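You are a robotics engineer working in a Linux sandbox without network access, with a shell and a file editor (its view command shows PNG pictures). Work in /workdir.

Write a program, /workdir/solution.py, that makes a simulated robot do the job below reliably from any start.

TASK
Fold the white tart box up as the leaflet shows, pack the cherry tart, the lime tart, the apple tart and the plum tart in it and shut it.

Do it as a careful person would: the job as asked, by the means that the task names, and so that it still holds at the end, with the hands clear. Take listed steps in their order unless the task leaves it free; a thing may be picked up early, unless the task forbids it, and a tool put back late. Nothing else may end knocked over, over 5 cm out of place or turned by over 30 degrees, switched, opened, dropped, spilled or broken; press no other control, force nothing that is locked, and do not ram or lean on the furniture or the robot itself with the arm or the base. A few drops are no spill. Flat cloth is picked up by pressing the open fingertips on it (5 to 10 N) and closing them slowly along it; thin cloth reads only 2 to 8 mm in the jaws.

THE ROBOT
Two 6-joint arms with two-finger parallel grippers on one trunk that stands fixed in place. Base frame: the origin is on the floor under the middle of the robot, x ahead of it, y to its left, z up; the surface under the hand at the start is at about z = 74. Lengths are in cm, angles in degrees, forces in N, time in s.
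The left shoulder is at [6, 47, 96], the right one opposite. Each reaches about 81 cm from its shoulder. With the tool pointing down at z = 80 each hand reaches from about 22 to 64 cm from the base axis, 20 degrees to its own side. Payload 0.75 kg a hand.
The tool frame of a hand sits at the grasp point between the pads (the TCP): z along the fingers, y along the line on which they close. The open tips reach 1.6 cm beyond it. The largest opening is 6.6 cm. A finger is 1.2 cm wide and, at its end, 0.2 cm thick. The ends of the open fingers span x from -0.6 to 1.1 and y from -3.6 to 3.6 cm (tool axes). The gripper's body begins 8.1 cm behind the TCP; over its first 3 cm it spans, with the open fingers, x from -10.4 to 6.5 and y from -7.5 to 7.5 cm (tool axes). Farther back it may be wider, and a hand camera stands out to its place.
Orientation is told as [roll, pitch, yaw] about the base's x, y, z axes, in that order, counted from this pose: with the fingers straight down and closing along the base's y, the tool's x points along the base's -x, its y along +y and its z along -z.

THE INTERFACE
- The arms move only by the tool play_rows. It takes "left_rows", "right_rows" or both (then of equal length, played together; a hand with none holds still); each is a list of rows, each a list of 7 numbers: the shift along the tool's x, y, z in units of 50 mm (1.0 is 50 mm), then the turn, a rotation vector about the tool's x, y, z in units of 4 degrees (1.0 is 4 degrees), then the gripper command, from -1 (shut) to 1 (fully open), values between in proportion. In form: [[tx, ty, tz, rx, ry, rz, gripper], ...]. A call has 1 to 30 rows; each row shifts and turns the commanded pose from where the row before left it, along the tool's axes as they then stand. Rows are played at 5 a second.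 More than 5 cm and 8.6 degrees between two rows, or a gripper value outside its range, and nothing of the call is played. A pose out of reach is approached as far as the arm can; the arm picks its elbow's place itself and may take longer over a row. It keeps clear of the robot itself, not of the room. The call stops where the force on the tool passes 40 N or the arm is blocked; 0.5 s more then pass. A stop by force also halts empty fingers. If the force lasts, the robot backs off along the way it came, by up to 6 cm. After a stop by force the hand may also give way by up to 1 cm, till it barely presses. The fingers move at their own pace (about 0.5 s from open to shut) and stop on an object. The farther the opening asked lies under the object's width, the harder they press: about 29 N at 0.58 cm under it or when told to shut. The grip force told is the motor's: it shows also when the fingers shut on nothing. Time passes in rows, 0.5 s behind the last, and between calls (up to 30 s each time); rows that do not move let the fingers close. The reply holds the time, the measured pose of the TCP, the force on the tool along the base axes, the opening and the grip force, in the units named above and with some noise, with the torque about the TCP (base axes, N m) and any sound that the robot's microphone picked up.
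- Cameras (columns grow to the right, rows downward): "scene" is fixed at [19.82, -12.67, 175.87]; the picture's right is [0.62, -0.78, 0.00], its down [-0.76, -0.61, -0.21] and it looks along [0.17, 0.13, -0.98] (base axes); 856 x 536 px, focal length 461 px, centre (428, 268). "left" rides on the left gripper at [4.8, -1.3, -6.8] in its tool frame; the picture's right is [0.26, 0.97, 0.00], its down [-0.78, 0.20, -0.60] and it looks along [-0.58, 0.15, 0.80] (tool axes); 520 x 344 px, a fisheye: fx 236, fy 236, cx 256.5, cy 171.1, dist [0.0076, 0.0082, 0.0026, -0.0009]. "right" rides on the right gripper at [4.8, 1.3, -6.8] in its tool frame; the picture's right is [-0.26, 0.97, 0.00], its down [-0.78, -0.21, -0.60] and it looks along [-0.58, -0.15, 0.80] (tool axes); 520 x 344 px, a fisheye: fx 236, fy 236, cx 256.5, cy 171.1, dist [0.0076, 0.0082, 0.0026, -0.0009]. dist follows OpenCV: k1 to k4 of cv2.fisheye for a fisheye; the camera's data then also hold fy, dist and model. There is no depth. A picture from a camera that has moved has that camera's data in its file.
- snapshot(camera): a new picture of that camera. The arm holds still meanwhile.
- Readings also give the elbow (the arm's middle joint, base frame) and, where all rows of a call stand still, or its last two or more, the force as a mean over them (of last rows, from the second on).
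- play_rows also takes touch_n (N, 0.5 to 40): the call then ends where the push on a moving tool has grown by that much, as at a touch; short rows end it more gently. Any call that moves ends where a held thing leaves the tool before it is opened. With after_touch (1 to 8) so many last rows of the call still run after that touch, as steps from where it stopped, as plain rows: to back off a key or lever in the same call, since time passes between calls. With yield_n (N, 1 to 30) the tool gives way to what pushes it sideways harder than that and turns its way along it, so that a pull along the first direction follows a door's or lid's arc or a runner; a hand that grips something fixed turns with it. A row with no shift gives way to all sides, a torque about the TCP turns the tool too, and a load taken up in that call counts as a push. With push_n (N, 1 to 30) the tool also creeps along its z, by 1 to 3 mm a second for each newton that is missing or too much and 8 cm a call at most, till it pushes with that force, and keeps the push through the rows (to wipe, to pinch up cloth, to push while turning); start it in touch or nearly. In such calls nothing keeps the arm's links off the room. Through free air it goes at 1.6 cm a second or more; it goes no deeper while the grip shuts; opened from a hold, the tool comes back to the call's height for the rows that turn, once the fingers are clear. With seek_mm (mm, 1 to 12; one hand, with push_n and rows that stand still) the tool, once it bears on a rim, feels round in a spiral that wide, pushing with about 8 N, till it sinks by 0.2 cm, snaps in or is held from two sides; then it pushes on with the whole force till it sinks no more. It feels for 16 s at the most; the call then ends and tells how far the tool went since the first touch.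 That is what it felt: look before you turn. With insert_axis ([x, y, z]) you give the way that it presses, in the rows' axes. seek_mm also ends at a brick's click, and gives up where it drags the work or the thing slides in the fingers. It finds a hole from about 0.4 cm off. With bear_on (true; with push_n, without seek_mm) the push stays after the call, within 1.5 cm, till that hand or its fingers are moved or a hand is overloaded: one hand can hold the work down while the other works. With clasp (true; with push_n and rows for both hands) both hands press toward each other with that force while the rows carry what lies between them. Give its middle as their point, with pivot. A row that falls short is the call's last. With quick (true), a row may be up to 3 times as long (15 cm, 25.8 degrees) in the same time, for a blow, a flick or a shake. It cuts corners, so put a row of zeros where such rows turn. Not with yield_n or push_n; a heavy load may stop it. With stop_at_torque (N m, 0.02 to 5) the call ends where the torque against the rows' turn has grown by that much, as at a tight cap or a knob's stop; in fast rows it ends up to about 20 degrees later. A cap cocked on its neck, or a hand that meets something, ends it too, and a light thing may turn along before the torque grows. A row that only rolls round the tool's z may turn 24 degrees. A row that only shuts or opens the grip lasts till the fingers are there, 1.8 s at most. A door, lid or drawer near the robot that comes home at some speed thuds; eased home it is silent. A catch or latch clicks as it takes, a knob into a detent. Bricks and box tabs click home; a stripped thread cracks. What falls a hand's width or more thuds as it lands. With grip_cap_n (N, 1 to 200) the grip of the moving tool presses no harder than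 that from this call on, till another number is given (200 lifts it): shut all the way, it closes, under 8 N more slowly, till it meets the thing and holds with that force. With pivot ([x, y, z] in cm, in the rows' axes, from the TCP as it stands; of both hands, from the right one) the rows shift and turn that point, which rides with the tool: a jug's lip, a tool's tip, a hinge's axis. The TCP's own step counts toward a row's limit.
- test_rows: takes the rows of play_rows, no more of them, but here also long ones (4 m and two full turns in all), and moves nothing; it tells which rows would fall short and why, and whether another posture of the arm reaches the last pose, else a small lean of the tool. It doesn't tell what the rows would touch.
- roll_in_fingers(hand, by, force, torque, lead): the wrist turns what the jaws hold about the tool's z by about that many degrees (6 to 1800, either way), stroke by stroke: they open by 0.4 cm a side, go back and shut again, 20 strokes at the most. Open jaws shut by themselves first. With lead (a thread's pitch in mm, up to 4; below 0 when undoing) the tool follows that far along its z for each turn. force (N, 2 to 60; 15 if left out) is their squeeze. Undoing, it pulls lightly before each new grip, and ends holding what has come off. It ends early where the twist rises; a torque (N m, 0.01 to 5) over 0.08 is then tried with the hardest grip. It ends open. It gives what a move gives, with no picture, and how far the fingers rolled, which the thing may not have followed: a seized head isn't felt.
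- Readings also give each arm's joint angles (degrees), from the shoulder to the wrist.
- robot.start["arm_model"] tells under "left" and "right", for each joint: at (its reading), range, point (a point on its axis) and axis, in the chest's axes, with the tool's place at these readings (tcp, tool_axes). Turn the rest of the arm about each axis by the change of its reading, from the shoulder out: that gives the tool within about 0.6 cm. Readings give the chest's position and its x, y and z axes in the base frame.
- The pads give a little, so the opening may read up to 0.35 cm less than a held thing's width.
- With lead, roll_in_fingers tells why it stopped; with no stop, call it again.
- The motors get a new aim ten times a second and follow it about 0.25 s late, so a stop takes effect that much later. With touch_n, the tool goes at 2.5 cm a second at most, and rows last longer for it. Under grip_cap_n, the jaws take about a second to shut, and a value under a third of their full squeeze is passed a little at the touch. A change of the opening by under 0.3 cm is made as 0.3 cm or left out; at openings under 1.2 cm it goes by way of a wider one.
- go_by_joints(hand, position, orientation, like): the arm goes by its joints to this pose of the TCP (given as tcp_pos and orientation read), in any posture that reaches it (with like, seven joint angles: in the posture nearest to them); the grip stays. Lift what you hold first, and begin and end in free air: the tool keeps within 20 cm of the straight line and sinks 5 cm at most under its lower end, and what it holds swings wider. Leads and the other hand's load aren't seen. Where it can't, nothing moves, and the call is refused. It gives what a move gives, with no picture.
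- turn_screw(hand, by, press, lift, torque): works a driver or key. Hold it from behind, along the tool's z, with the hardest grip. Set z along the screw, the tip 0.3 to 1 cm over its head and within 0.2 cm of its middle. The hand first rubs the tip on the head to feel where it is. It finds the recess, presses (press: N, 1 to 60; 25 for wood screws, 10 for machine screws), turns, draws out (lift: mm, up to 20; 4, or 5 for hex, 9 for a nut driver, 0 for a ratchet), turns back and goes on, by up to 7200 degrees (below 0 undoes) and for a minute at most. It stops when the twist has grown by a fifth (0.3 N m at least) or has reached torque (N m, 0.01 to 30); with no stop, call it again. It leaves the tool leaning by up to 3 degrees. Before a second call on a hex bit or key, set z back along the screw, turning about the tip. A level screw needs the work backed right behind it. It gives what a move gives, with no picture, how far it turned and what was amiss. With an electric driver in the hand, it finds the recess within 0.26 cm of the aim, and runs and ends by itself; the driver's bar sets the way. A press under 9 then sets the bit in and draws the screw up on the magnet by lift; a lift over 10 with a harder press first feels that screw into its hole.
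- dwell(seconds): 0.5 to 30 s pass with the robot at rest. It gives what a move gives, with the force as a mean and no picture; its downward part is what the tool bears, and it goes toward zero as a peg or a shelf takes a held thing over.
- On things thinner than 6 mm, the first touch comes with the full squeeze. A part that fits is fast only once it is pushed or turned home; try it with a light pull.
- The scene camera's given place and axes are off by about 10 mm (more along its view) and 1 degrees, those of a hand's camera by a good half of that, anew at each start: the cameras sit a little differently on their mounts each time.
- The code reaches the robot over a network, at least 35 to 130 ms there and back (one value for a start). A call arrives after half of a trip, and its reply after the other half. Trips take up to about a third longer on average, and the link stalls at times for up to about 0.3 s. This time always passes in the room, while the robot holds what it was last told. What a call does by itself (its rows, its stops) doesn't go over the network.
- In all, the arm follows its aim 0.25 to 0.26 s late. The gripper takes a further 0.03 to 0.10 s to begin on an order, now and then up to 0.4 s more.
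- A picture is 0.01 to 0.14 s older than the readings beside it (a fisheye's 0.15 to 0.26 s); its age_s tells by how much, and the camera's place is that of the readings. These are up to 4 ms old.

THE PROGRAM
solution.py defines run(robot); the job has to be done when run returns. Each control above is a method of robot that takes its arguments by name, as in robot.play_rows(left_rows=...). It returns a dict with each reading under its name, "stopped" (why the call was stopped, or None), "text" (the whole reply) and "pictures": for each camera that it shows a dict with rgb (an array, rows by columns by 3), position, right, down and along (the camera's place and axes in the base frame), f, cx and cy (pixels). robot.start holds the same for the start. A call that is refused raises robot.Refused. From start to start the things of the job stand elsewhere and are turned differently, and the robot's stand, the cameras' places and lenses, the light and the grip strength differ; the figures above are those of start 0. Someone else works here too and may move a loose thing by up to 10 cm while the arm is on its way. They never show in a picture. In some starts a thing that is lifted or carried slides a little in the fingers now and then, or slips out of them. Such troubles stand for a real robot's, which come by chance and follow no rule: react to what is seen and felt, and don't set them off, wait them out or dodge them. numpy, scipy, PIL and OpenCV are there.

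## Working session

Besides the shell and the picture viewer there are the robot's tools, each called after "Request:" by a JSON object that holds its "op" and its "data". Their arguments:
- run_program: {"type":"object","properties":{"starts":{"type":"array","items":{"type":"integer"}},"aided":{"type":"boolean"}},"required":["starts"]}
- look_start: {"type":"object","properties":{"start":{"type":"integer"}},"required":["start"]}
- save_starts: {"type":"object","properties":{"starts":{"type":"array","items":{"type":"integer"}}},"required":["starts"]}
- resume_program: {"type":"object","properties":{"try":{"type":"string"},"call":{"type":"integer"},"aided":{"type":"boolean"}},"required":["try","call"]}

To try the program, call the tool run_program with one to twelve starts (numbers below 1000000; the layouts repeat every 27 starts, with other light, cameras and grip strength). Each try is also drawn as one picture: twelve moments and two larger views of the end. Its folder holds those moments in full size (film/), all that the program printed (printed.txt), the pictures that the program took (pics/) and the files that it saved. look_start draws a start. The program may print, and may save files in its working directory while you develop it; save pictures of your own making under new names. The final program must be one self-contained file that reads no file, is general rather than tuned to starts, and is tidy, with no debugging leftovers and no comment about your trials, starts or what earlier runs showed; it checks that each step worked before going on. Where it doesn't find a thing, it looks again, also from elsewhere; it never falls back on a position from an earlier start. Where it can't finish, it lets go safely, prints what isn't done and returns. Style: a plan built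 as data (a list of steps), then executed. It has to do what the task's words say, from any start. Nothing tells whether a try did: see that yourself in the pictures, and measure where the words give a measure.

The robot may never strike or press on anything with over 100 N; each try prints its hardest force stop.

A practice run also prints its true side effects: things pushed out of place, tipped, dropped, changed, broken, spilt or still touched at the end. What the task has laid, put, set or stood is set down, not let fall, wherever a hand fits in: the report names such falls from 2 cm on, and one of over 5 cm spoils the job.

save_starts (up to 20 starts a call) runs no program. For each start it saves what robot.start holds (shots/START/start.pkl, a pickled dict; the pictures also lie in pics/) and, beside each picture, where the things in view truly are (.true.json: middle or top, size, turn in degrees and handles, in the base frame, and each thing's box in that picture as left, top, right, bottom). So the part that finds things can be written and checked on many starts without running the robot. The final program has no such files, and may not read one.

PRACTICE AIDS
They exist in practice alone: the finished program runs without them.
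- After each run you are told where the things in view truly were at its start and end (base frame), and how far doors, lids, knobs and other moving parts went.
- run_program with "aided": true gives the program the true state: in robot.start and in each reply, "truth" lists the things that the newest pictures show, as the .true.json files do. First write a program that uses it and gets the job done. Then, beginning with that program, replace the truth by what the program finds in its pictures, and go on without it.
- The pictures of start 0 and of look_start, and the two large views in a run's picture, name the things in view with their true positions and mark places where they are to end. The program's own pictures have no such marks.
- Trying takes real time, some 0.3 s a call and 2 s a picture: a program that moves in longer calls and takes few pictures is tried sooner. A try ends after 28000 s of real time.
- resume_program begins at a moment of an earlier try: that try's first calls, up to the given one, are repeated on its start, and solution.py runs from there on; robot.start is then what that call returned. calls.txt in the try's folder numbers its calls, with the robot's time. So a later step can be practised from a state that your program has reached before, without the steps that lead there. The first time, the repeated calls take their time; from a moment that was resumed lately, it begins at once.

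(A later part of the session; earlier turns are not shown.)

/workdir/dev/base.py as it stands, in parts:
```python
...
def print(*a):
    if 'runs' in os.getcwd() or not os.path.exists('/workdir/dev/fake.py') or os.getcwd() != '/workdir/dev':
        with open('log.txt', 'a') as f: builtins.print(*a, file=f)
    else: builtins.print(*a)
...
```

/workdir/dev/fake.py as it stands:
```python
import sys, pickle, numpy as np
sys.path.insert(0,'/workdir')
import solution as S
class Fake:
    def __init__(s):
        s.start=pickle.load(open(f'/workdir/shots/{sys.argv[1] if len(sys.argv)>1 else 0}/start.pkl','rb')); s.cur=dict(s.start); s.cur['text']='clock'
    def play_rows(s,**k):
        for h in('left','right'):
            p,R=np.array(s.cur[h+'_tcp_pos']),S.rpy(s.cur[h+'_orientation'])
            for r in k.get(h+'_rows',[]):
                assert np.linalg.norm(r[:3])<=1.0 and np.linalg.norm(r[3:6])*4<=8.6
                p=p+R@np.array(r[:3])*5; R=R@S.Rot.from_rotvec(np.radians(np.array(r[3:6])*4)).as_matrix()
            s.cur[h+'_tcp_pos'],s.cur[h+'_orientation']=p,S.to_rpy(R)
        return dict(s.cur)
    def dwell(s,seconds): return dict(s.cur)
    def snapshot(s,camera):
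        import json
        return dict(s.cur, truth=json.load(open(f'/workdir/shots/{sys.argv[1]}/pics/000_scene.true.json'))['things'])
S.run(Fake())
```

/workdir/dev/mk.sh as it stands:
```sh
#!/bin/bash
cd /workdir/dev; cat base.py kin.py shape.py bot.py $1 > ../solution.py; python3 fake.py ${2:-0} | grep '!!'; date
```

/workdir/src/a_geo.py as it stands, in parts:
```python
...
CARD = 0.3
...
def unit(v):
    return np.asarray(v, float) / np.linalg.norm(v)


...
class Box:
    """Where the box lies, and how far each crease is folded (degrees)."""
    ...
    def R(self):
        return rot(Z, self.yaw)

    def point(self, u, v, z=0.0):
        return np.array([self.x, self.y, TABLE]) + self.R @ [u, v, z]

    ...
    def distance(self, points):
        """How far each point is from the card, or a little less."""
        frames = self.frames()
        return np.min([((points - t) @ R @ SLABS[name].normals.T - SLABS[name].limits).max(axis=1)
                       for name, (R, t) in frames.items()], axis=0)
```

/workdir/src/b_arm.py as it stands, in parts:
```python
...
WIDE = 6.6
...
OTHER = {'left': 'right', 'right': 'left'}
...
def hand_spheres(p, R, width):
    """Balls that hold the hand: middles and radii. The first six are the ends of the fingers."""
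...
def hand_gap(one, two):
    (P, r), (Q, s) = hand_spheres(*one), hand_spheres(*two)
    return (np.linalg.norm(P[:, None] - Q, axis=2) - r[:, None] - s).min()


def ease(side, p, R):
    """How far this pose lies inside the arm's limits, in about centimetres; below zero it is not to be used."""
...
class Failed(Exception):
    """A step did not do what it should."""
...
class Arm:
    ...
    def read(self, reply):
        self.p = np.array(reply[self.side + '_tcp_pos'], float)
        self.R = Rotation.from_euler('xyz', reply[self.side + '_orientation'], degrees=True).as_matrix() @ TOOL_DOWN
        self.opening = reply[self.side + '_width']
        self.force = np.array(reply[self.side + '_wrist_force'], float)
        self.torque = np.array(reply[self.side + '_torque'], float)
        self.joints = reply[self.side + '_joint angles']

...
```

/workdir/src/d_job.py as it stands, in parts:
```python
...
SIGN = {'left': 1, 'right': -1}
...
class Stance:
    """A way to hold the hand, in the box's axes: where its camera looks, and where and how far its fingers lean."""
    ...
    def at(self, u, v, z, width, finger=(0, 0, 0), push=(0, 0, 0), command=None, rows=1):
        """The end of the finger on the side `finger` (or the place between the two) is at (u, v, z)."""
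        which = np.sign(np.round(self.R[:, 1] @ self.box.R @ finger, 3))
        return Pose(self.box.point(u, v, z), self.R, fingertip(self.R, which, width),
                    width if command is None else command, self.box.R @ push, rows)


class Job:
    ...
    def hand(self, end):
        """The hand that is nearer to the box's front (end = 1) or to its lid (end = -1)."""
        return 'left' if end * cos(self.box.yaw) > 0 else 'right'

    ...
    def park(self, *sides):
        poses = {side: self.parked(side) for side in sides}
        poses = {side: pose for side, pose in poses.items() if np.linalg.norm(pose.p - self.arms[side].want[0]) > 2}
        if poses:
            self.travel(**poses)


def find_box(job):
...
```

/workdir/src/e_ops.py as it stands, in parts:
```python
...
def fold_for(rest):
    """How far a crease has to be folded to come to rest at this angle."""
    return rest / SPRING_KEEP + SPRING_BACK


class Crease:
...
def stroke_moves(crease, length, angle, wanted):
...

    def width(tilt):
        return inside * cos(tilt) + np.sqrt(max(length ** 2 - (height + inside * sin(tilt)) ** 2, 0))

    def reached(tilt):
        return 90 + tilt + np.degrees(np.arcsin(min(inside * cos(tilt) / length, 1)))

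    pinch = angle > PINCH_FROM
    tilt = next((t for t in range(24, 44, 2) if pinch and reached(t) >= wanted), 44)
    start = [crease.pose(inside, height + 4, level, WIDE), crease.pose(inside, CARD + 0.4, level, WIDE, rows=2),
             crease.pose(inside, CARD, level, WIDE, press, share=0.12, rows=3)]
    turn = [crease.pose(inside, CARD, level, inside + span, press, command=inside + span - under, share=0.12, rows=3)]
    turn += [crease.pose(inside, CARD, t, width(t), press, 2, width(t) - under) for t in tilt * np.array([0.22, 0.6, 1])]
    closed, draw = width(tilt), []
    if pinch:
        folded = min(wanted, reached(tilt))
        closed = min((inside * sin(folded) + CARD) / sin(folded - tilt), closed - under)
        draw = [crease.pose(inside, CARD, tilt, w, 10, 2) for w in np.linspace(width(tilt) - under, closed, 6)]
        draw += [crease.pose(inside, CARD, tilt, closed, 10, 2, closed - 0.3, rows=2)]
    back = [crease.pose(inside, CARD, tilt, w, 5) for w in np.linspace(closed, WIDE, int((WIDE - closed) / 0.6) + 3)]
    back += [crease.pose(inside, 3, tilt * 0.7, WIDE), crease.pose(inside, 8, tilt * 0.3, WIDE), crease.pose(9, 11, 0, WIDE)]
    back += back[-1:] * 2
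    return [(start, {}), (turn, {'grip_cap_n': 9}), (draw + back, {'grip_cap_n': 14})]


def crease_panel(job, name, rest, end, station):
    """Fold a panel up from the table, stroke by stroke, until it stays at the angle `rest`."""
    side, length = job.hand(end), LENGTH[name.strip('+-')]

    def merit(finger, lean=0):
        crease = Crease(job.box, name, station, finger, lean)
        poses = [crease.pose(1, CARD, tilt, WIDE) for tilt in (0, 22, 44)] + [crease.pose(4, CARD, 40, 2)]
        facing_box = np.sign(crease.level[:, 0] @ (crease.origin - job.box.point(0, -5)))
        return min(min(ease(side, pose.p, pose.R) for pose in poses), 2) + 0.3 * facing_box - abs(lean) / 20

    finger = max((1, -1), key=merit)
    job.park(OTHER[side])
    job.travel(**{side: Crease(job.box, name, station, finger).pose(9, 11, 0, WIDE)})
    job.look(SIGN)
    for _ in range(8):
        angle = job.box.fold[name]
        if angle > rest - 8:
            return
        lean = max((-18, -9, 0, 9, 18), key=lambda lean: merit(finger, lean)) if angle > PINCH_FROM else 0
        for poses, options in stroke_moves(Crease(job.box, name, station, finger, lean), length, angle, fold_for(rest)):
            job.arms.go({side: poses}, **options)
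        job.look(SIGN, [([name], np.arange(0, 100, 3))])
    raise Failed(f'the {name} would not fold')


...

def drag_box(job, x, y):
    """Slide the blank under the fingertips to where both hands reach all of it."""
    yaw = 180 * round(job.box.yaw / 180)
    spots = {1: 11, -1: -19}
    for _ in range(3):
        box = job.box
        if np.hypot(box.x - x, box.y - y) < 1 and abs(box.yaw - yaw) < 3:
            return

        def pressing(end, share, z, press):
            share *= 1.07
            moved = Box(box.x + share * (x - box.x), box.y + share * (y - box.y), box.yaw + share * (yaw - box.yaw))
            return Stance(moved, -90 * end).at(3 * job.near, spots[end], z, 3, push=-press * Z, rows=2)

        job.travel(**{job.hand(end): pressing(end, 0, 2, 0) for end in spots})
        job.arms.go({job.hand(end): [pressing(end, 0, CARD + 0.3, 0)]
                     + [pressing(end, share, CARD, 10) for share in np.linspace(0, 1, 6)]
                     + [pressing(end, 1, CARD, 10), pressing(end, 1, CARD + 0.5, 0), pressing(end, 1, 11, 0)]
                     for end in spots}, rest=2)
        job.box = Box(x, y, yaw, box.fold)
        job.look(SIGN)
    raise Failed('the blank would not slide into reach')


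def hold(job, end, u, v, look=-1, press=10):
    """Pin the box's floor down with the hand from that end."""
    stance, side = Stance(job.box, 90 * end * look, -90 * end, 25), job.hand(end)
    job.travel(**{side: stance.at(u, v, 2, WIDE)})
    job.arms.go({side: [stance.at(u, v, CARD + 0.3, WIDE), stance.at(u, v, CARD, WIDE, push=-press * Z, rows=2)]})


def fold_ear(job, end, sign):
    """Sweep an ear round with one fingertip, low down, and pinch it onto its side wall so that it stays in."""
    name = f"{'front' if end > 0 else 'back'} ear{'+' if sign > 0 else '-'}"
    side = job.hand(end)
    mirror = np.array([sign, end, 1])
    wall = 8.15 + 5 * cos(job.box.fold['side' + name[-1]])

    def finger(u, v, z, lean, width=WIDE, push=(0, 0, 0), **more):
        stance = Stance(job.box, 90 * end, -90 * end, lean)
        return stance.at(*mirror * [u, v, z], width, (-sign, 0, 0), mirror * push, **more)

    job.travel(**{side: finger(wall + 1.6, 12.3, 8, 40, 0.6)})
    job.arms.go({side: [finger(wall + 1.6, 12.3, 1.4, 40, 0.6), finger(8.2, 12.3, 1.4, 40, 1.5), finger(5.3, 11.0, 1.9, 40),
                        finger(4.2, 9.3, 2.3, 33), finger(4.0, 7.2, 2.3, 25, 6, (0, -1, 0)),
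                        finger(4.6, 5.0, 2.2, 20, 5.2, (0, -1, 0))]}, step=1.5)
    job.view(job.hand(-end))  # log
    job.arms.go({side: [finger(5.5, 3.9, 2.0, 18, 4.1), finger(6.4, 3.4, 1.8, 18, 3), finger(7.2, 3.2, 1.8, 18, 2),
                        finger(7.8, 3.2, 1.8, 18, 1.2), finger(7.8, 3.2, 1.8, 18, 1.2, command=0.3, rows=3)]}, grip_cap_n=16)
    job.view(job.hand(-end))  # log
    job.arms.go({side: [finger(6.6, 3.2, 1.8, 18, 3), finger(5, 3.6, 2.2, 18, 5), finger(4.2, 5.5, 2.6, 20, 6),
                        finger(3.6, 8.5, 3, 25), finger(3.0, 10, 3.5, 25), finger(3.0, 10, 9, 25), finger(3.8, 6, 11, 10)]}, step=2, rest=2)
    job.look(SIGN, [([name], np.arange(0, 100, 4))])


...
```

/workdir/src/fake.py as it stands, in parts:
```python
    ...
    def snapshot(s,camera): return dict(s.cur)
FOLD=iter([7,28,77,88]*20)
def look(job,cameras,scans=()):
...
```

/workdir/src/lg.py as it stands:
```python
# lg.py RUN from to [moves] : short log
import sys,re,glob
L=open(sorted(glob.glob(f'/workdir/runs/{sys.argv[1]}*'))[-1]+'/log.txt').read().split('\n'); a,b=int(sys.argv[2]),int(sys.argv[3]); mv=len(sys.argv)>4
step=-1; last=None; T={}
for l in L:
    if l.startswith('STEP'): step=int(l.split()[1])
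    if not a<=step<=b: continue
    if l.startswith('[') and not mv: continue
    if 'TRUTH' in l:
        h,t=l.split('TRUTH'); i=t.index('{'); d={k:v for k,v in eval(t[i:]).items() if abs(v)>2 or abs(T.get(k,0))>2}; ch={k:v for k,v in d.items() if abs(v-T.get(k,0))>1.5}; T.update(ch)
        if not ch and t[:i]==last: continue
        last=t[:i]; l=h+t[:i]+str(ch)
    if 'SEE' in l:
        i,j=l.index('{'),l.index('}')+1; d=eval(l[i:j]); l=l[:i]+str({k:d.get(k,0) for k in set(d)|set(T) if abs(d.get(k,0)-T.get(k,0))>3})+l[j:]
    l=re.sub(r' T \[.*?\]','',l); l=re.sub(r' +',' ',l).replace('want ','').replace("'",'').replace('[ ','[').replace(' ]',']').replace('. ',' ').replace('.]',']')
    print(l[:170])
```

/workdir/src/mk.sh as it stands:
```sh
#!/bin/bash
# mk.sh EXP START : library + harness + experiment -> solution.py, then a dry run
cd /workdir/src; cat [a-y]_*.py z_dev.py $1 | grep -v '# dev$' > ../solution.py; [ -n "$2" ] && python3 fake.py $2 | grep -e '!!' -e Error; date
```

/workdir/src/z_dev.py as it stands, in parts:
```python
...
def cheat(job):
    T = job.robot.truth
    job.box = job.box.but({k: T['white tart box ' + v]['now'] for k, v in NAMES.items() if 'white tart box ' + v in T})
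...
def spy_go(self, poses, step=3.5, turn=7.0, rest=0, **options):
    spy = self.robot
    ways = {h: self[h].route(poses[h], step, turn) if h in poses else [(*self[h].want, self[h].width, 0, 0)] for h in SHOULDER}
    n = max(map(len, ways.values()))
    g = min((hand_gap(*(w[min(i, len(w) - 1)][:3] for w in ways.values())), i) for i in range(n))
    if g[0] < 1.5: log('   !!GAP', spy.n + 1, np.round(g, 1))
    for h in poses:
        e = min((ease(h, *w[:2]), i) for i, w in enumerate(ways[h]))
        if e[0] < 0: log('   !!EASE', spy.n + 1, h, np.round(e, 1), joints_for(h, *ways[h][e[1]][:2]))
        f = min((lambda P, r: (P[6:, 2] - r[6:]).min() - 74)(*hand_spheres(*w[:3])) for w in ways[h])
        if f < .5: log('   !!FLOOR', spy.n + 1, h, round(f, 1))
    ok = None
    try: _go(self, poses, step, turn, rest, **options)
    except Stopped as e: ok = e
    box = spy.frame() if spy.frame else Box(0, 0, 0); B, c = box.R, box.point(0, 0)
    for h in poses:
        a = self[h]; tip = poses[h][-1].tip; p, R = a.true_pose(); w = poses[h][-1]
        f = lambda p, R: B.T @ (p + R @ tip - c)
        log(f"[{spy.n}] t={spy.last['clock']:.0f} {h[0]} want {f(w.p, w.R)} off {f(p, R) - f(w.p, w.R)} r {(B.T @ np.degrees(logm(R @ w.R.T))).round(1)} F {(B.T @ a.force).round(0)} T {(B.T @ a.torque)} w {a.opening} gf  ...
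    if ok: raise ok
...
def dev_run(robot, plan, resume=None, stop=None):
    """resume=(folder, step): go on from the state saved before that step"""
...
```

View /tmp/m.png

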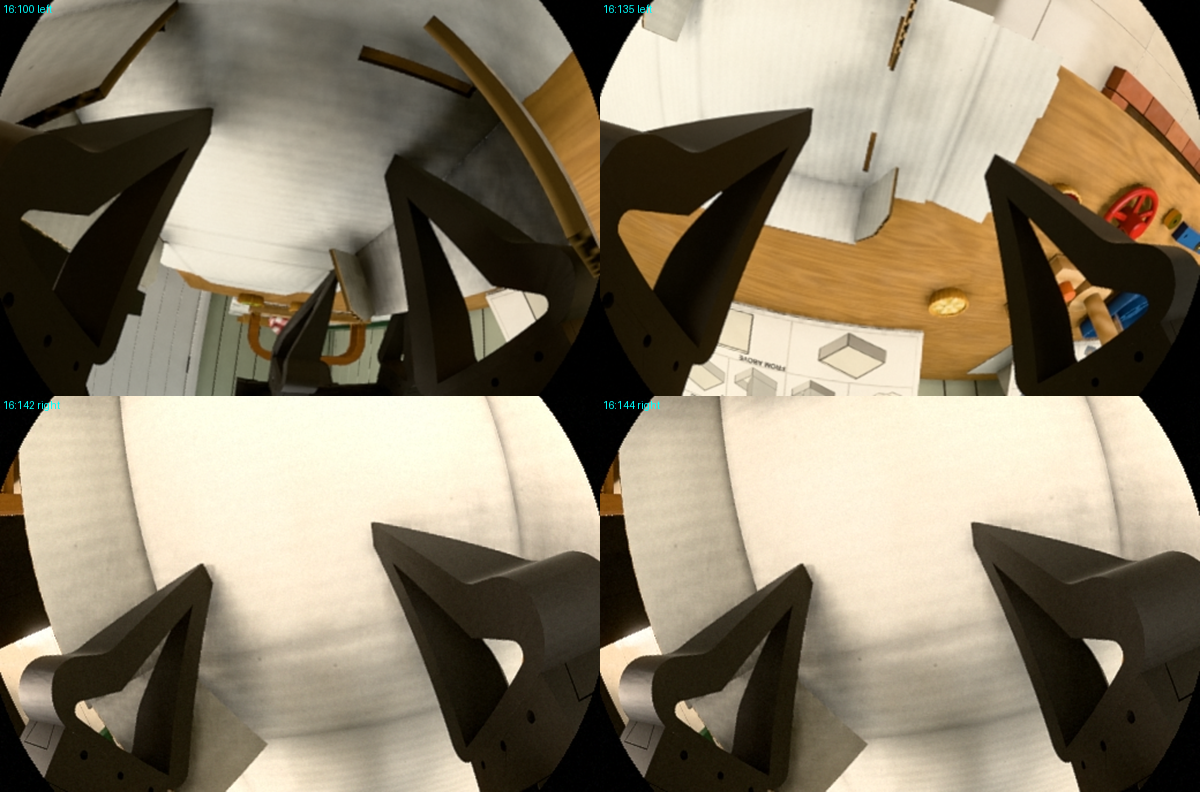

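```bash
cd /workdir/src; python3 lg.py 033_start16 2 4 1 | cut -c1-130; cat > t14.py <<'E'
from util import *
from e_ops import *
import itertools
class A:
    def __init__(s): s.poses=[]
class FJ(Job):
    def __init__(s,box): s.box=box; s.P=[]; s.arms=s
    def go(s,poses,**k):
        for h,w in poses.items(): s.P+=[(h,p) for p in w]
    def travel(s,**p): s.go({h:[q] for h,q in p.items()})
    def view(s,*a): pass
    def look(s,*a): pass
def best(box,end,ops):
    j=FJ(box)
    for f,*a in ops: f(j,*a)
    W=[(p.p,p.R,min(p.width,WIDE)) for h,p in j.P]; side=j.hand(end); out=[]
    for v,look,toward,lean,w in itertools.product(range(-6,7,1),(0,90,180,270),(0,),(10,18,25,32),(3,6.6)):
        if look*end in(180,-180): look=-180*end
        p=Stance(box,look,-90*end,lean).at(0,v,CARD,w); m,r=hand_spheres(p.p,p.R,w)
        c=(box.distance(m)-r)[6:].min(); g=min(hand_gap((p.p,p.R,w),x) for x in W); e=ease(side,p.p,p.R)
        out.append((min(c+.7,g,e+2),v,look,lean,w,c,g,e))
    for o in sorted(out)[::-1][:7]: print('  ',np.round(o,1))
if __name__=='__main__':
    F={'side+':87,'side-':87}; fe={'front ear+':95,'front ear-':95}; be={'back ear+':95,'back ear-':95}
    print('front ears'); best(Box(40,2,0,F),-1,[(fold_ear,1,1),(fold_ear,1,-1)])
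    print('back ears'); best(Box(40,2,0,F|fe),1,[(fold_ear,-1,1),(fold_ear,-1,-1)])
    print('roll'); best(Box(40,2,0,F|fe|be),-1,[(roll_front,)])
E
python3 t14.py
```

```text
STEP 2 after call 18 t=24 crease_panel [side+, 76, 1, 6.5]
[19] t=27 r [-12.7 -33.71 21.6] off [0.03 -0.12 0.15] r [0 -0.3 0.3] F [4 3 -0] w 6.6 gf 0.0
[20] t=28 l [2.45 6.05 12.6] off [0.03 0.07 0.1] r [-0 -0.4 -0.3] F [-7 7 1] w 6.6 gf 0.0
 [21] left ([39.0, 3.0, 74.2], 1.0, 0) {}
 SEE [38.82 2.88 1.4] {} 0.69
[23] t=31 l [8.09 6.5 0.26] off [-0.14 0.29 0.07] r [0.4 0 -0.2] F [-6 4 19] w 6.51 gf 0.1
[24] t=34 l [7.3 6.5 0.3] off [-0.2 0.29 -0.11] r [-0.7 1.2 1.8] F [3 -1 15] w 4.9 gf 0.1
[25] t=37 l [-0.85 6.5 11] off [-0.07 0.03 -0.21] r [0.2 0.2 -0] F [5 -6 -2] w 6.59 gf 0.1
 [26] left ([39.1, 2.9, 74.2], 3.0, 0) {side+: 6.6}
 SEE [39 2.74 2.95] {} 0.69
[28] t=40 l [8.08 6.5 0.26] off [0.04 0.24 0.05] r [0.1 -0.2 0.1] F [2 -2 19] w 6.57 gf 0.1
[29] t=43 l [7.29 6.5 0.3] off [0.16 0.35 -0.02] r [-1.3 1 2.1] F [7 -4 14] w 4.98 gf 2.7
[30] t=47 l [-0.85 6.5 11] off [0.09 0.01 -0.18] r [0.3 0.1 0.1] F [7 -7 -1] w 6.6 gf 0.0
 [31] left ([38.5, 2.7, 74.2], 6.0, 0) {side+: 24.1}
 SEE [38.36 2.53 6.05] {side+: 31.1} 0.69
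[33] t=50 l [7.43 6.5 0.26] off [0.08 0.38 0.05] r [0.3 -0.1 0] F [-2 -1 19] w 6.56 gf 0.0
[34] t=52 l [6.64 6.5 0.3] off [0.3 0.34 0.13] r [-1.2 1.1 2] F [5 -3 17] w 4.44 gf 4.6
[35] t=59 l [-0.85 6.5 11] off [0.03 0.19 -0.19] r [0.1 -0.1 0.1] F [5 -6 -2] w 6.6 gf 0.1
 [36] left ([38.3, 2.4, 74.2], 8.0, 0) {side+: 66.3}
 SEE [38.14 2.32 7.91] {} 0.77
[38] t=62 l [5.14 6.5 0.26] off [0.14 0.35 0.03] r [0.2 -0.2 -0] F [-2 1 18] w 6.53 gf 0.0
[39] t=65 l [4.35 6.5 0.3] off [0.12 0.4 0.01] r [-0.6 0.6 1.7] F [6 -3 12] w 3.22 gf 3.8
[40] t=70 l [-0.85 6.5 11] off [0.11 0.08 -0.23] r [0 -0.2 -0.1] F [5 -8 -2] w 6.6 gf 0.0
 [41] left ([37.8, 2.1, 74.1], 8.0, 0) {side+: 73.1}
 SEE [37.77 2 8.15] {} 0.78
STEP 3 after call 42 t=70 drag_box [39.7, 2.5]
[43] t=74 l [-3 11 2] off [0.02 0.09 -0.08] r [-0.2 0.1 0.5] F [1 -1 1] w 3.1 gf 0.0
[43] t=74 r [-3 -19 2] off [-0.04 -0.19 0.04] r [0.1 0.1 0.3] F [0 1 2] w 3.0 gf 0.1
[44] t=79 l [0.83 11.56 11] off [0.02 0.12 -0.09] r [0 0.2 0.1] F [-1 1 -4] w 3.1 gf 0.1
[44] t=79 r [-3.72 -18.09 11] off [0.1 -0.08 -0.07] r [-0.2 -0 -0.4] F [1 -0 -3] w 3.0 gf 0.1
 [45] left ([39.2, 2.1, 74.2], 3.0, 0) {}
 SEE [39.19 2.11 3.56] {} 0.72
[47] t=81 l [-3 11 2] off [0.04 0.03 0.14] r [-0.3 -0.3 0.2] F [1 -0 2] w 3.1 gf 0.1
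[47] t=81 r [-3 -19 2] off [-0.05 0.02 0.1] r [-0 -0 0.5] F [1 1 1] w 3.0 gf 0.0
[48] t=86 l [-1.69 11.55 11] off [-0.03 0.13 -0.05] r [-0.1 0.1 0] F [-1 1 -3] w 3.1 gf 0.1
[48] t=86 r [-3.68 -18.38 11] off [0.06 -0.08 0.04] r [-0.2 -0.1 -0.3] F [1 2 -3] w 3.0 gf 0.0
 [49] left ([39.3, 2.2, 74.2], 2.0, 0) {}
 SEE [39.31 2.12 2.67] {} 0.74
STEP 4 after call 50 t=86 crease_panel [side-, 76, 1, 5]
[51] t=89 r [-13.84 -32.51 21.6] off [-0.04 0.01 0.22] r [0.1 -0.4 0.2] F [3 2 -1] w 6.6 gf 0.0
[52] t=94 l [-2.45 5.45 12.6] off [0.14 0.12 0.23] r [-0.3 -0.2 0.1] F [-4 8 -0] w 6.6 gf 0.1
 SEE [39.3 2.01 2.76] {} 0.67
[55] t=97 l [-8.09 5 0.26] off [-0.16 0.33 -0.02] r [0.3 -0 0.1] F [-2 1 19] w 6.6 gf 0.1
[56] t=100 l [-7.3 5 0.3] off [-0.01 0.25 -0.02] r [0.8 -1.5 -1.1] F [-9 6 19] w 5.24 gf 5.6
[57] t=104 l [0.85 5 11] off [0.06 0.05 0.12] r [-0.1 -0.3 0.2] F [-4 7 -1] w 6.59 gf 0.0
 [58] left ([39.5, 2.1, 74.2], 2.0, 0) {side-: 20.6}
 SEE [39.48 1.95 2.48] {} 0.71
[60] t=107 l [-7.83 5 0.26] off [-0.12 0.33 -0.03] r [0.3 0.1 0.2] F [0 1 17] w 6.6 gf 0.1
[61] t=109 l [-7.04 5 0.3] off [0.07 0.24 -0.06] r [0.6 -1.5 -1.4] F [-9 5 20] w 4.65 gf 7.2
[62] t=113 l [0.85 5 11] off [0.1 0.09 0.29] r [-0.4 -0.3 0] F [-5 6 1] w 6.6 gf 0.1
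 [63] left ([39.8, 2.0, 74.2], 2.0, 0) {side-: 34.6}
 SEE [39.78 1.82 2.58] {} 0.77
[65] t=116 l [-7.31 5 0.26] off [-0.06 0.42 -0.05] r [0.5 0.1 -0.1] F [1 2 18] w 6.6 gf 0.1
[66] t=119 l [-6.52 5 0.3] off [0.29 0.33 -0.15] r [0.9 -1.7 -1.2] F [-7 5 18] w 3.52 gf 0.0
[67] t=125 l [0.85 5 11] off [0.24 -0.05 0.3] r [-0.3 -0.2 0.1] F [-2 3 0] w 6.6 gf 0.0
 [68] left ([40.2, 1.8, 74.1], 2.0, 0) {side-: 67.3}
 SEE [40.21 1.59 2.43] {} 0.85
[70] t=128 l [-5.17 5 0.26] off [-0.2 0.29 -0.04] r [0.3 0 -0.4] F [-1 -0 21] w 6.59 gf 0.2
[71] t=131 l [-4.38 5 0.3] off [0.08 0.17 -0.02] r [0.5 -0.8 -1.4] F [-7 2 17] w 2.86 gf 3.0
[72] t=136 l [0.85 5 11] off [0.19 0.06 0.01] r [0 -0.2 0.3] F [-5 6 0] w 6.58 gf 0.1
 [73] left ([40.8, 1.7, 74.1], 2.0, 0) {side-: 72.7}
 SEE [40.81 1.54 2.09] {} 0.85
front ears
   [  4.   -5.  270.   10.    3.    3.3   4.3   6.2]
   [  4.   -6.  270.   10.    3.    3.3   4.8   6.7]
   [  4.   -4.  270.   18.    3.    3.3   4.5   6.8]
   [  4.   -5.  270.   18.    3.    3.3   5.    7.3]
   [  4.   -6.  270.   18.    3.    3.3   5.6   7.7]
   [ 3.9 -6.  90.  25.   3.   3.2  4.   8. ]
   [  3.9  -3.  270.   18.    3.    3.3   3.9   6.4]
back ears
   [ 2.7  6.   0.  10.   6.6  2.   4.   8.2]
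   [   2.7    6.  -180.    10.     6.6    2.     4.     8.5]
   [ 2.5  6.   0.  18.   6.6  1.8  5.   8.9]
   [   2.5    6.  -180.    18.     6.6    1.8    5.     6.1]
   [ 2.5  5.   0.  18.   6.6  1.8  4.4  8.6]
   [   2.5    5.  -180.    18.     6.6    1.8    4.4    6.6]
   [ 2.5  3.  90.  10.   3.   1.8  2.5  7.1]
roll
   [  2.1  -6.  180.   25.    3.    1.4   2.3   3.8]
   [ 2.1 -6.   0.  25.   3.   1.4  2.2  8. ]
   [ 2.  -6.   0.  32.   3.   1.3  3.7  6.7]
   [  1.9  -6.  180.   25.    6.6   1.2   2.3   3.8]
   [ 1.9 -6.   0.  25.   6.6  1.2  2.2  8. ]
   [ 1.6 -4.   0.  32.   3.   0.9  1.7  6.9]
   [ 1.6 -5.   0.  32.   3.   0.9  2.7  6.8]
```

```bash
cd /workdir/src && python3 - <<'E'
s=open('e_ops.py').read()
s=s.replace("""    tilt = next((t for t in range(24, 44, 2) if pinch and reached(t) >= wanted), 44)
""","""    tilt = 44
""")
s=s.replace("""    return [(start, {}), (turn, {'grip_cap_n': 9}), (draw + back, {'grip_cap_n': 14})]""","""    return [(start, {}), (turn, {'grip_cap_n': 9}), (draw, {'grip_cap_n': 14}), (back, {})]""")
s=s.replace("""            job.arms.go({side: poses}, **options)
""","""            if poses:
                job.arms.go({side: poses}, **options)
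            if poses and options.get('grip_cap_n') == 14: job.view(OTHER[side])  # log
""")
s=s.replace("def crease_panel(job, name, rest, end, station):","def crease_panel(job, name, rest, peak, end, station):").replace("if angle > rest - 8:","if angle > rest:").replace("length, angle, fold_for(rest))","length, angle, peak)")
s=s.replace("    for _ in range(8):\n        angle","    for _ in range(6):\n        angle")
a=s.index("def drag_box"); b=s.index("def fold_ear")
s=s[:a]+'''def drag_box(job, x, y):
    """Slide the blank under the fingertips to where both hands reach all of it."""
    yaw = 180 * round(job.box.yaw / 180)
    spots, press, friction = {1: 11, -1: -19}, 8, 0.45
    for slack in (1, 1, 1.5, 2.5):
        box = job.box
        if np.hypot(box.x - x, box.y - y) < slack and abs(box.yaw - yaw) < 3 * slack:
            return

        def pressing(end, share, z, down=0.0, along=0.0):
            moved = Box(box.x + share * (x - box.x), box.y + share * (y - box.y), box.yaw + share * (yaw - box.yaw))
            spot = 3 * job.near, spots[end]
            way = moved.R.T @ unit(Box(x, y, yaw).point(*spot) - box.point(*spot))
            return Stance(moved, -90 * end).at(*spot, z, 3, push=along * way - down * Z, rows=2)

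        job.travel(**{job.hand(end): pressing(end, 0, 2) for end in spots})
        job.arms.go({job.hand(end): [pressing(end, 0, CARD + 0.3), pressing(end, 0, CARD, press)]
                     + [pressing(end, share, CARD, press, friction * press) for share in np.linspace(0, 1, 6)]
                     + [pressing(end, 1, CARD, press, friction * press), pressing(end, 1, CARD, press),
                        pressing(end, 1, CARD + 0.5), pressing(end, 1, 11)] for end in spots}, rest=2)
        job.box = Box(x, y, yaw, box.fold)
        job.look(SIGN)
    raise Failed('the blank would not slide into reach')


def hold(job, end, v=5.0, lean=25, press=13):
    """Pin the box's floor down with the hand from that end."""
    stance, side = Stance(job.box, 90 + 90 * job.near, -90 * end, lean), job.hand(end)

    def at(z, down=0.0):
        return stance.at(0, v * end, z, 1, (0, end, 0), -down * Z, rows=2)

    job.travel(**{side: at(2)})
    job.arms.go({side: [at(CARD + 0.3), at(CARD, press)]})


'''+s[b:]
open('e_ops.py','w').write(s)
s=open('z_dev.py').read()
s=s.replace("""        if f < .5: log""","""        if spy.frame and options.get('clear', 0): pass
        if f < .5: log""").replace("""        if spy.frame and options.get('clear', 0): pass\n""","")
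open('z_dev.py','w').write(s)
E
cat > x3.py <<'E'
def park(job, end): job.park(job.hand(end))
def peek(job): cheat(job); job.look(SIGN); job.view('scene')
PLAN = [(find_box,), (drag_box, 38.3, 3), (crease_panel, 'side+', 84, 165, 1, 6.5), (drag_box, 39.7, 2.5), (crease_panel, 'side-', 84, 165, 1, 5),
        (park, 1), (hold, -1), (fold_ear, 1, 1), (fold_ear, 1, -1), (park, -1), (park, 1), (hold, 1), (fold_ear, -1, 1), (fold_ear, -1, -1), (park, 1), (peek,),
        (crease_panel, 'inner', 16, 90, 1, -2), (park, 1), (hold, -1, 5.5, 30), (roll_front,), (park, 1), (park, -1), (peek,)]
def run(robot): dev_run(robot, PLAN)
E
sed -i 's/FOLD=iter(\[7,28,77,88\]\*20)/FOLD=iter([7,28,70,88]*20)/' fake.py; ./mk.sh x3.py 19
python3 - <<'E'
import sys; sys.path.insert(0,'/workdir/src')
from t14 import *
F={'side+':87,'side-':87}; fe={'front ear+':95,'front ear-':95}; be={'back ear+':95,'back ear-':95}
for b,a in ((F,(-1,)),(F|fe,(1,)),(F|fe|be,(-1,5.5,30))):
    j=FJ(Box(40,2,0,b)); hold(j,*a); p=j.P[-1][1]; m,r=hand_spheres(p.p,p.R,1); print((j.box.distance(m)-r)[4:].round(1))
E
```

```text
!! sim time 254.20000000000002
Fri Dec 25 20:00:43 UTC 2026
[ 1.6  2.6  2.5  3.8  3.8  5.4  5.2  6.5  5.8  6.1  6.1  6.2  6.2  6.3  6.3  4.6  6.2  8.9 11.6  2.7  4.9  1.9  3.3]
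[ 1.6  1.4  1.4  1.1  2.   0.7  3.5  1.6  6.3  6.1  5.3  4.4  3.6  3.7  5.5  4.6  6.2  8.9 11.6  2.7  4.9  1.7  3.3]
[ 1.3  1.6  1.   1.3  1.2  1.9  2.1  3.3  5.   4.9  3.2  4.   5.   6.   6.3  4.3  5.6  8.2 10.7  2.3  4.4  1.3  2.9]
```

Request:
{"op": "run_program", "data": {"starts": [16,19], "aided": true}}

```text
start 16: the program ran to its end; ended at 53 s after 33 calls; force stops 0; side effects: tart box left side is still touched; picture: runs/034_start16/film.png
truly, at the start (base frame, cm): white tart box middle [48.7, 0.1, 74.1], turned -170.0 degrees; cherry tart middle [42.4, 27.7, 74.9], turned 16.0 degrees; white tart box inside top [48.7, -0.1, 74.3], turned -170.0 degrees; lime tart middle [43.8, -39.7, 74.9], turned 109.0 degrees; apple tart middle [60.5, 24.3, 74.9], turned 118.0 degrees; plum tart middle [54.1, -40.0, 74.9], turned -162.0 degrees; white tart box right front ear middle [36.3, 8.8, 74.1], turned to -0.0 degrees (shut 90.0, open 0.0); white tart box inner wall middle [45.8, 16.3, 74.1], turned to -0.0 degrees (shut 90.0, open 0.0); white tart box wall top middle [46.3, 13.5, 74.1], turned to -0.0 degrees (shut 90.0, open 0.0); white tart box front wall middle [46.8, 10.7, 74.1], turned to -0.0 degrees (shut 90.0, open 0.0); white tart box right side middle [38.1, -1.7, 74.1], turned to -0.0 degrees (shut 90.0, open 0.0); white tart box right back ear middle [39.9, -12.3, 74.1], turned to 0.0 degrees (shut 90.0, open 0.0); white tart box right lid wing middle [42.8, -22.5, 74.1], turned to 0.0 degrees (shut 90.0, open 0.0); white tart box back wall middle [50.5, -10.5, 74.1], turned to -0.0 degrees (shut 90.0, open 0.0); white tart box left front ear middle [57.4, 12.5, 74.1], turned to -0.0 degrees (shut 90.0, open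 0.0); white tart box lid middle [52.2, -20.5, 74.1], turned to 0.0 degrees (shut 90.0, open 0.0)
truly, at the end (base frame, cm): white tart box middle [38.1, 2.6, 74.1], turned -174.0 degrees; cherry tart middle [42.4, 27.7, 74.9], turned 16.0 degrees; white tart box inside top [38.2, 2.5, 74.3], turned -174.0 degrees; lime tart middle [43.8, -39.7, 74.9], turned 109.0 degrees; apple tart middle [60.5, 24.3, 74.9], turned 118.0 degrees; plum tart middle [54.1, -40.0, 74.9], turned -162.0 degrees; white tart box left front ear middle [46.7, 14.4, 76.1], turned to 0.0 degrees (shut 90.0, open 0.0); white tart box left side middle [47.9, 3.7, 76.1], turned to 49.1 degrees (shut 90.0, open 0.0); white tart box front wall middle [36.9, 13.3, 74.2], turned to 0.4 degrees (shut 90.0, open 0.0); white tart box wall top middle [36.6, 16.2, 74.2], turned to 0.5 degrees (shut 90.0, open 0.0); white tart box inner wall middle [36.3, 19.0, 74.2], turned to -0.0 degrees (shut 90.0, open 0.0); white tart box left back ear middle [49.1, -6.9, 76.1], turned to -0.0 degrees (shut 90.0, open 0.0); white tart box back wall middle [39.3, -8.0, 74.2], turned to 0.0 degrees (shut 90.0, open 0.0); white tart box right front ear middle [26.3, 12.1, 74.2], turned to 0.1 degrees (shut 90.0, open 0.0); white tart box right side middle [27.5, 1.4, 74.2], turned to 0.1 degrees (shut 90.0, open 0.0); white tart box right lid wing middle [30.9, -19.6, 74.2], turned to 0.5 degrees (shut 90.0, open 0.0)
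truly, parts that move: white tart box right front ear turns from 90 (shut) to 0 (open) degrees: -0 at the start, -0 to 0.1 on the way, 0.1 at the end; white tart box inner wall turns from 90 (shut) to 0 (open) degrees: -0 at the start, -0 to -0 on the way, -0 at the end; white tart box wall top turns from 90 (shut) to 0 (open) degrees: -0 at the start, -0 to 0.6 on the way, 0.5 at the end; white tart box front wall turns from 90 (shut) to 0 (open) degrees: -0 at the start, -0 to 0.4 on the way, 0.4 at the end; white tart box right side turns from 90 (shut) to 0 (open) degrees: -0 at the start, -0 to 0.1 on the way, 0.1 at the end; white tart box right back ear turns from 90 (shut) to 0 (open) degrees: 0 at the start, 0 to 0 on the way, 0 at the end; white tart box right lid wing turns from 90 (shut) to 0 (open) degrees: 0 at the start, 0 to 0.5 on the way, 0.5 at the end; white tart box back wall turns from 90 (shut) to 0 (open) degrees: -0 at the start, -0 to -0 on the way, 0 at the end
FAILED stopped in row 11 (left hand): the held thing left the tool; the commanded pose is now the measured one

start 19: the program ran to its end; ended at 111 s after 64 calls; force stops 0; side effects: none; picture: runs/034_start19/film.png
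truly, at the start (base frame, cm): white tart box middle [46.2, 0.7, 74.1], turned 179.0 degrees; cherry tart middle [32.0, 30.9, 74.9], turned 63.0 degrees; white tart box inside top [46.2, 0.5, 74.3], turned 179.0 degrees; lime tart middle [30.0, -32.7, 74.9], turned 111.0 degrees; apple tart middle [50.0, 27.5, 74.9], turned 12.0 degrees; plum tart middle [62.6, -31.4, 74.9], turned 45.0 degrees; white tart box right back ear middle [35.3, -9.8, 74.1], turned to 0.0 degrees (shut 90.0, open 0.0); white tart box right front ear middle [35.7, 11.7, 74.1], turned to -0.0 degrees (shut 90.0, open 0.0); white tart box right lid wing middle [36.1, -20.4, 74.1], turned to 0.0 degrees (shut 90.0, open 0.0); white tart box back wall middle [46.0, -10.0, 74.1], turned to -0.0 degrees (shut 90.0, open 0.0); white tart box right side middle [35.5, 0.9, 74.1], turned to -0.0 degrees (shut 90.0, open 0.0); white tart box lid middle [45.7, -20.2, 74.1], turned to 0.0 degrees (shut 90.0, open 0.0); white tart box inner wall middle [46.6, 17.1, 74.1], turned to 0.0 degrees (shut 90.0, open 0.0); white tart box wall top middle [46.5, 14.3, 74.1], turned to -0.0 degrees (shut 90.0, open 0.0); white tart box front wall middle [46.4, 11.4, 74.1], turned to -0.0 degrees (shut 90.0, open 0.0); white tart box lid flap middle [45.5, -30.0, 74.1], turned to 0.0 degrees (shut 90.0, open 0.0)
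truly, at the end (base frame, cm): white tart box middle [36.7, 1.5, 74.2], turned -170.0 degrees; cherry tart middle [32.0, 30.9, 74.9], turned 63.0 degrees; white tart box inside top [36.7, 1.3, 74.3], turned -170.0 degrees; lime tart middle [30.0, -32.7, 74.9], turned 111.0 degrees; apple tart middle [50.0, 27.5, 74.9], turned 12.0 degrees; plum tart middle [62.6, -31.4, 74.9], turned 45.0 degrees; white tart box left front ear middle [43.6, 13.6, 76.7], turned to -10.1 degrees (shut 90.0, open 0.0); white tart box left side middle [44.9, 2.9, 76.7], turned to 85.7 degrees (shut 90.0, open 0.0); white tart box front wall middle [34.9, 12.1, 74.2], turned to 0.2 degrees (shut 90.0, open 0.0); white tart box wall top middle [34.4, 14.9, 74.2], turned to 0.4 degrees (shut 90.0, open 0.0); white tart box inner wall middle [33.9, 17.7, 74.2], turned to -0.0 degrees (shut 90.0, open 0.0); white tart box right front ear middle [24.3, 10.3, 74.2], turned to 0.4 degrees (shut 90.0, open 0.0); white tart box right side middle [26.1, -0.3, 74.2], turned to 0.3 degrees (shut 90.0, open 0.0); white tart box left back ear middle [47.2, -7.5, 76.7], turned to -10.2 degrees (shut 90.0, open 0.0); white tart box back wall middle [38.5, -9.1, 74.1], turned to -0.0 degrees (shut 90.0, open 0.0); white tart box right lid wing middle [30.8, -21.1, 74.2], turned to 0.2 degrees (shut 90.0, open 0.0)
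truly, parts that move: white tart box right back ear turns from 90 (shut) to 0 (open) degrees: 0 at the start, 0 to 0.2 on the way, 0.2 at the end; white tart box right front ear turns from 90 (shut) to 0 (open) degrees: -0 at the start, -0 to 0.5 on the way, 0.4 at the end; white tart box right lid wing turns from 90 (shut) to 0 (open) degrees: 0 at the start, 0 to 0.2 on the way, 0.2 at the end; white tart box back wall turns from 90 (shut) to 0 (open) degrees: -0 at the start, -0 to -0 on the way, -0 at the end; white tart box right side turns from 90 (shut) to 0 (open) degrees: -0 at the start, -0 to 0.3 on the way, 0.3 at the end; white tart box lid turns from 90 (shut) to 0 (open) degrees: 0 at the start, 0 to 0 on the way, 0 at the end; white tart box inner wall turns from 90 (shut) to 0 (open) degrees: 0 at the start, 0 to 0 on the way, -0 at the end; white tart box wall top turns from 90 (shut) to 0 (open) degrees: -0 at the start, -0 to 0.5 on the way, 0.4 at the end
FAILED the side+ would not fold
```

```bash
cd /workdir/src; python3 lg.py 034_start16 1 2 1 | cut -c1-150; python3 lg.py 034_start19 1 2 1 | cut -c1-150
```

```text
STEP 1 after call 14 t=14 drag_box [38.3, 3]
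[15] t=19 l [-3 11 2] off [0.13 -0.05 0.19] r [-0.3 -0.4 0.2] F [1 -2 2] w 3.0 gf 0.1
[15] t=19 r [-3 -19 2] off [0.1 -0.14 0.08] r [-0.2 0 0] F [0 -0 3] w 3.0 gf 0.0
[16] t=25 l [-10.66 16.08 11] off [-0.03 -0.09 -0.18] r [0.1 -0.1 -0.3] F [-0 2 -3] w 3.0 gf 0.1
[16] t=25 r [-15.99 -13.45 11] off [0.02 -0.08 -0.06] r [-0.3 -0.2 -0.1] F [0 -1 -3] w 3.0 gf 0.1
 [17] left ([39.9, 2.8, 74.2], 4.0, 0) {}
 SEE [39.87 2.72 4.13] {} 0.64
[19] t=27 l [-3 11 2] off [0.04 -0.01 -0.02] r [0.1 0.1 0.2] F [0 -1 2] w 3.0 gf 0.0
[19] t=27 r [-3 -19 2] off [-0.02 -0.02 -0] r [0.1 -0.3 0.2] F [-0 1 1] w 3.0 gf 0.1
[20] t=33 l [-3.74 11.58 11] off [0 -0.01 -0.11] r [0.3 0 -0.2] F [1 1 -4] w 3.0 gf 0.0
[20] t=33 r [-5.9 -18.35 11] off [0.07 -0.01 0.15] r [-0.1 -0.3 -0.3] F [2 1 -3] w 3.0 gf 0.1
 [21] left ([38.5, 3.2, 74.2], 1.0, 0) {}
 SEE [38.49 3.14 1.65] {} 0.66
STEP 2 after call 22 t=33 crease_panel [side+, 84, 165, 1, 6.5]
[23] t=36 r [-12.47 -33.8 21.6] off [-0.07 -0.13 0.09] r [0.1 -0.4 0.2] F [3 3 -0] w 6.6 gf 0.0
[24] t=37 l [2.45 6.05 12.6] off [0.26 0.02 0.21] r [0 -0.1 0.1] F [-2 2 0] w 6.6 gf 0.0
 SEE [38.46 2.97 1.73] {} 0.71
[27] t=40 l [8.09 6.5 0.26] off [0.05 0.22 0.12] r [0.3 -0 -0] F [2 -2 21] w 6.52 gf 0.1
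[28] t=43 l [7.3 6.5 0.3] off [0.01 0.24 -0.04] r [-1.2 1.1 1.8] F [6 -3 16] w 4.91 gf 0.0
[29] t=46 l [-0.85 6.5 11] off [0.13 -0.03 -0.21] r [0.1 -0 0.1] F [7 -7 -2] w 6.6 gf 0.1
 [30] left ([38.5, 3.0, 74.2], 3.0, 0) {side+: 8.3}
 SEE [38.44 2.9 3.59] {} 0.68
[32] t=49 l [8.06 6.5 0.26] off [0.11 0.31 0.12] r [0.4 -0 -0.1] F [-4 3 20] w 6.53 gf 0.1
 !! [stopped in row 11 (left hand): the held thing left the tool; the commanded pose is now the measured one]
[33] t=53 l [7.27 6.5 0.3] off [0.27 0.38 0.01] r [-1.2 0.9 2] F [-0 0 3] w 4.79 gf 5.0
FAILED stopped in row 11 (left hand): the held thing left the tool; the commanded pose is now the measured one

STEP 1 after call 14 t=14 drag_box [38.3, 3]
[15] t=18 l [-3 11 2] off [0.2 0.11 -0.01] r [0 -0.3 0.2] F [1 1 2] w 3.0 gf 0.1
[15] t=18 r [-3 -19 2] off [0.12 -0.01 -0.01] r [-0.2 0.2 -0] F [0 0 3] w 3.0 gf 0.0
[16] t=24 l [-11.35 12.79 11] off [0.13 0.05 -0.21] r [0.2 -0.1 0.5] F [-0 1 -4] w 3.0 gf 0.0
[16] t=24 r [-10.76 -17.2 11] off [-0.13 0 0.16] r [-0 -0.1 0] F [0 0 -3] w 3.0 gf 0.1
 [17] left ([39.1, 2.7, 74.2], 0.0, 0) {}
 SEE [39.3 2.89 0.23] {} 0.86
[19] t=26 l [-3 11 2] off [0.3 -0.01 -0.03] r [0.1 -0.3 -0.1] F [-1 -1 2] w 3.0 gf 0.2
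[19] t=26 r [-3 -19 2] off [-0.09 -0.09 0.08] r [0 -0.1 0.1] F [-0 -0 2] w 3.0 gf 0.1
[20] t=32 l [-3.96 11.12 11] off [-0.08 -0.1 -0.32] r [0.1 0 0.1] F [0 0 -4] w 3.0 gf 0.1
[20] t=32 r [-4.08 -18.88 11] off [-0.06 -0.08 0.27] r [-0.1 0 0] F [1 0 -4] w 3.0 gf 0.0
 [21] left ([38.1, 2.8, 74.2], 1.0, 0) {}
 SEE [38.27 3.09 0.65] {} 0.87
STEP 2 after call 22 t=32 crease_panel [side+, 84, 165, 1, 6.5]
[23] t=35 r [-11.66 -33.96 21.6] off [0.1 0.16 0.06] r [0.1 -0.5 0.4] F [4 3 0] w 6.6 gf 0.1
[24] t=36 l [2.45 6.05 12.6] off [-0.02 0.03 0.16] r [-0.3 -0.4 -0] F [-7 6 1] w 6.6 gf 0.1
 SEE [38.24 3.05 0.71] {} 0.86
[27] t=39 l [8.09 6.5 0.26] off [0.09 0.33 0.09] r [0.6 0 -0.1] F [-1 -1 20] w 6.51 gf 0.0
[28] t=42 l [7.3 6.5 0.3] off [-0.09 0.24 -0.02] r [-1 1.1 1.5] F [6 -3 15] w 4.95 gf 0.0
[29] t=45 l [-0.85 6.5 11] off [0.13 0.2 -0.2] r [0.1 0 -0.1] F [6 -8 -2] w 6.6 gf 0.1
 [30] left ([38.1, 2.5, 74.2], 4.0, 0) {side+: 16.4}
 SEE [38.3 2.69 4.3] {} 0.87
[32] t=48 l [7.95 6.5 0.26] off [-0.25 0.42 0.12] r [0.7 0.2 -0.3] F [-7 4 18] w 6.48 gf 0.1
[33] t=51 l [7.15 6.5 0.3] off [-0.03 0.23 0.02] r [-1.2 1.1 2.2] F [2 1 20] w 4.71 gf 4.3
[34] t=54 l [-0.85 6.5 11] off [-0.15 -0.05 -0.17] r [0.1 0 -0.2] F [6 -7 -1] w 6.6 gf 0.0
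 [35] left ([38.0, 2.1, 74.2], 7.0, 0) {side+: 29.5}
 SEE [38.14 2.35 7.42] {} 0.89
[37] t=57 l [7.53 6.5 0.26] off [0.2 0.44 0.07] r [0.4 -0 0.2] F [-1 -0 21] w 6.54 gf 0.0
[38] t=60 l [6.74 6.5 0.3] off [0.35 0.28 0.21] r [-1.1 1.1 1.9] F [7 -4 17] w 4.56 gf 6.9
[39] t=67 l [6.74 6.5 0.3] off [1.68 0.37 1.41] r [-1.5 -1.1 2.1] F [7 2 25] w 4.17 gf 13.7
 [40] right ([37.5, 1.9, 74.2], 9.0, 0) {side+: 71.0}
[41] t=72 l [-0.85 6.5 11] off [-0.03 0.08 -0.21] r [0 -0 -0.2] F [4 -7 -2] w 6.6 gf 0.1
 [42] left ([37.0, 1.7, 74.2], 9.0, 0) {side+: 38.1}
 SEE [37.13 1.91 9.43] {} 0.89
[44] t=75 l [7.11 6.5 0.26] off [0 0.24 0.1] r [0.6 -0.1 0.2] F [-7 7 20] w 6.6 gf 0.0
[45] t=78 l [6.32 6.5 0.3] off [-0.08 0.17 -0.08] r [-0.6 0.8 1.3] F [4 -2 18] w 3.0 gf 0.1
[46] t=80 l [6.32 6.5 0.3] off [0.22 0.19 0.2] r [-0.4 0.4 1.3] F [4 -0 18] w 1.02 gf 7.6
 [47] right ([37.1, 1.7, 74.1], 9.0, 0) {side+: 135.6, front ear+: -2.2, back ear+: -2.2}
[48] t=85 l [-0.85 6.5 11] off [-0.01 -0.09 -0.17] r [0.2 0 -0.2] F [4 -9 -1] w 6.6 gf 0.1
 [49] left ([36.9, 1.7, 74.2], 10.0, 0) {side+: 70.2}
 SEE [37.08 1.89 9.61] {} 0.94
[51] t=88 l [4.8 6.5 0.26] off [0.12 0.34 0.08] r [0.4 -0.1 0.2] F [-1 1 18] w 6.6 gf 0.0
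[52] t=91 l [4.01 6.5 0.3] off [0.05 0.21 0.08] r [-0.8 0.8 1.7] F [3 1 19] w 2.43 gf 5.1
[53] t=93 l [4.01 6.5 0.3] off [0.69 0.22 0.63] r [-0.6 -0.2 1.6] F [5 -2 17] w 1.5 gf 8.6
 [54] right ([37.0, 1.7, 74.1], 10.0, 0) {side+: 145.6, front ear+: -19.8, back ear+: -20.1}
[55] t=98 l [-0.85 6.5 11] off [-0.01 -0.05 -0.19] r [0.2 0.1 -0] F [-0 -0 -4] w 6.6 gf 0.1
 [56] left ([36.8, 1.6, 74.1], 10.0, 0) {side+: 81.6, front ear+: -4.3, back ear+: -4.3}
 SEE [37.01 1.74 9.79] {back ear+: 0, front ear+: 0} 0.92
[58] t=101 l [4.09 6.5 0.26] off [0.07 0.23 0.09] r [0.1 -0.1 -0] F [1 -2 20] w 6.57 gf 0.0
[59] t=104 l [3.3 6.5 0.3] off [-0.03 0.09 0.08] r [-0.9 1.5 1.7] F [3 -1 21] w 3.0 gf 2.7
[60] t=106 l [3.3 6.5 0.3] off [0.72 0.14 0.6] r [-0.5 -0.3 1.3] F [6 1 17] w 1.8 gf 8.3
 [61] right ([36.9, 1.6, 74.1], 10.0, 0) {side+: 148.3, front ear+: -27.5, back ear+: -27.8}
[62] t=111 l [-0.85 6.5 11] off [-0.44 -0.14 -0.23] r [0.1 0.1 -0.1] F [-0 0 -3] w 6.57 gf 0.1
 [63] left ([36.7, 1.5, 74.2], 10.0, 0) {side+: 85.7, front ear+: -10.1, back ear+: -10.2}
 SEE [36.87 1.54 9.97] {back ear+: 0, front ear+: 0} 0.86
FAILED the side+ would not fold
```

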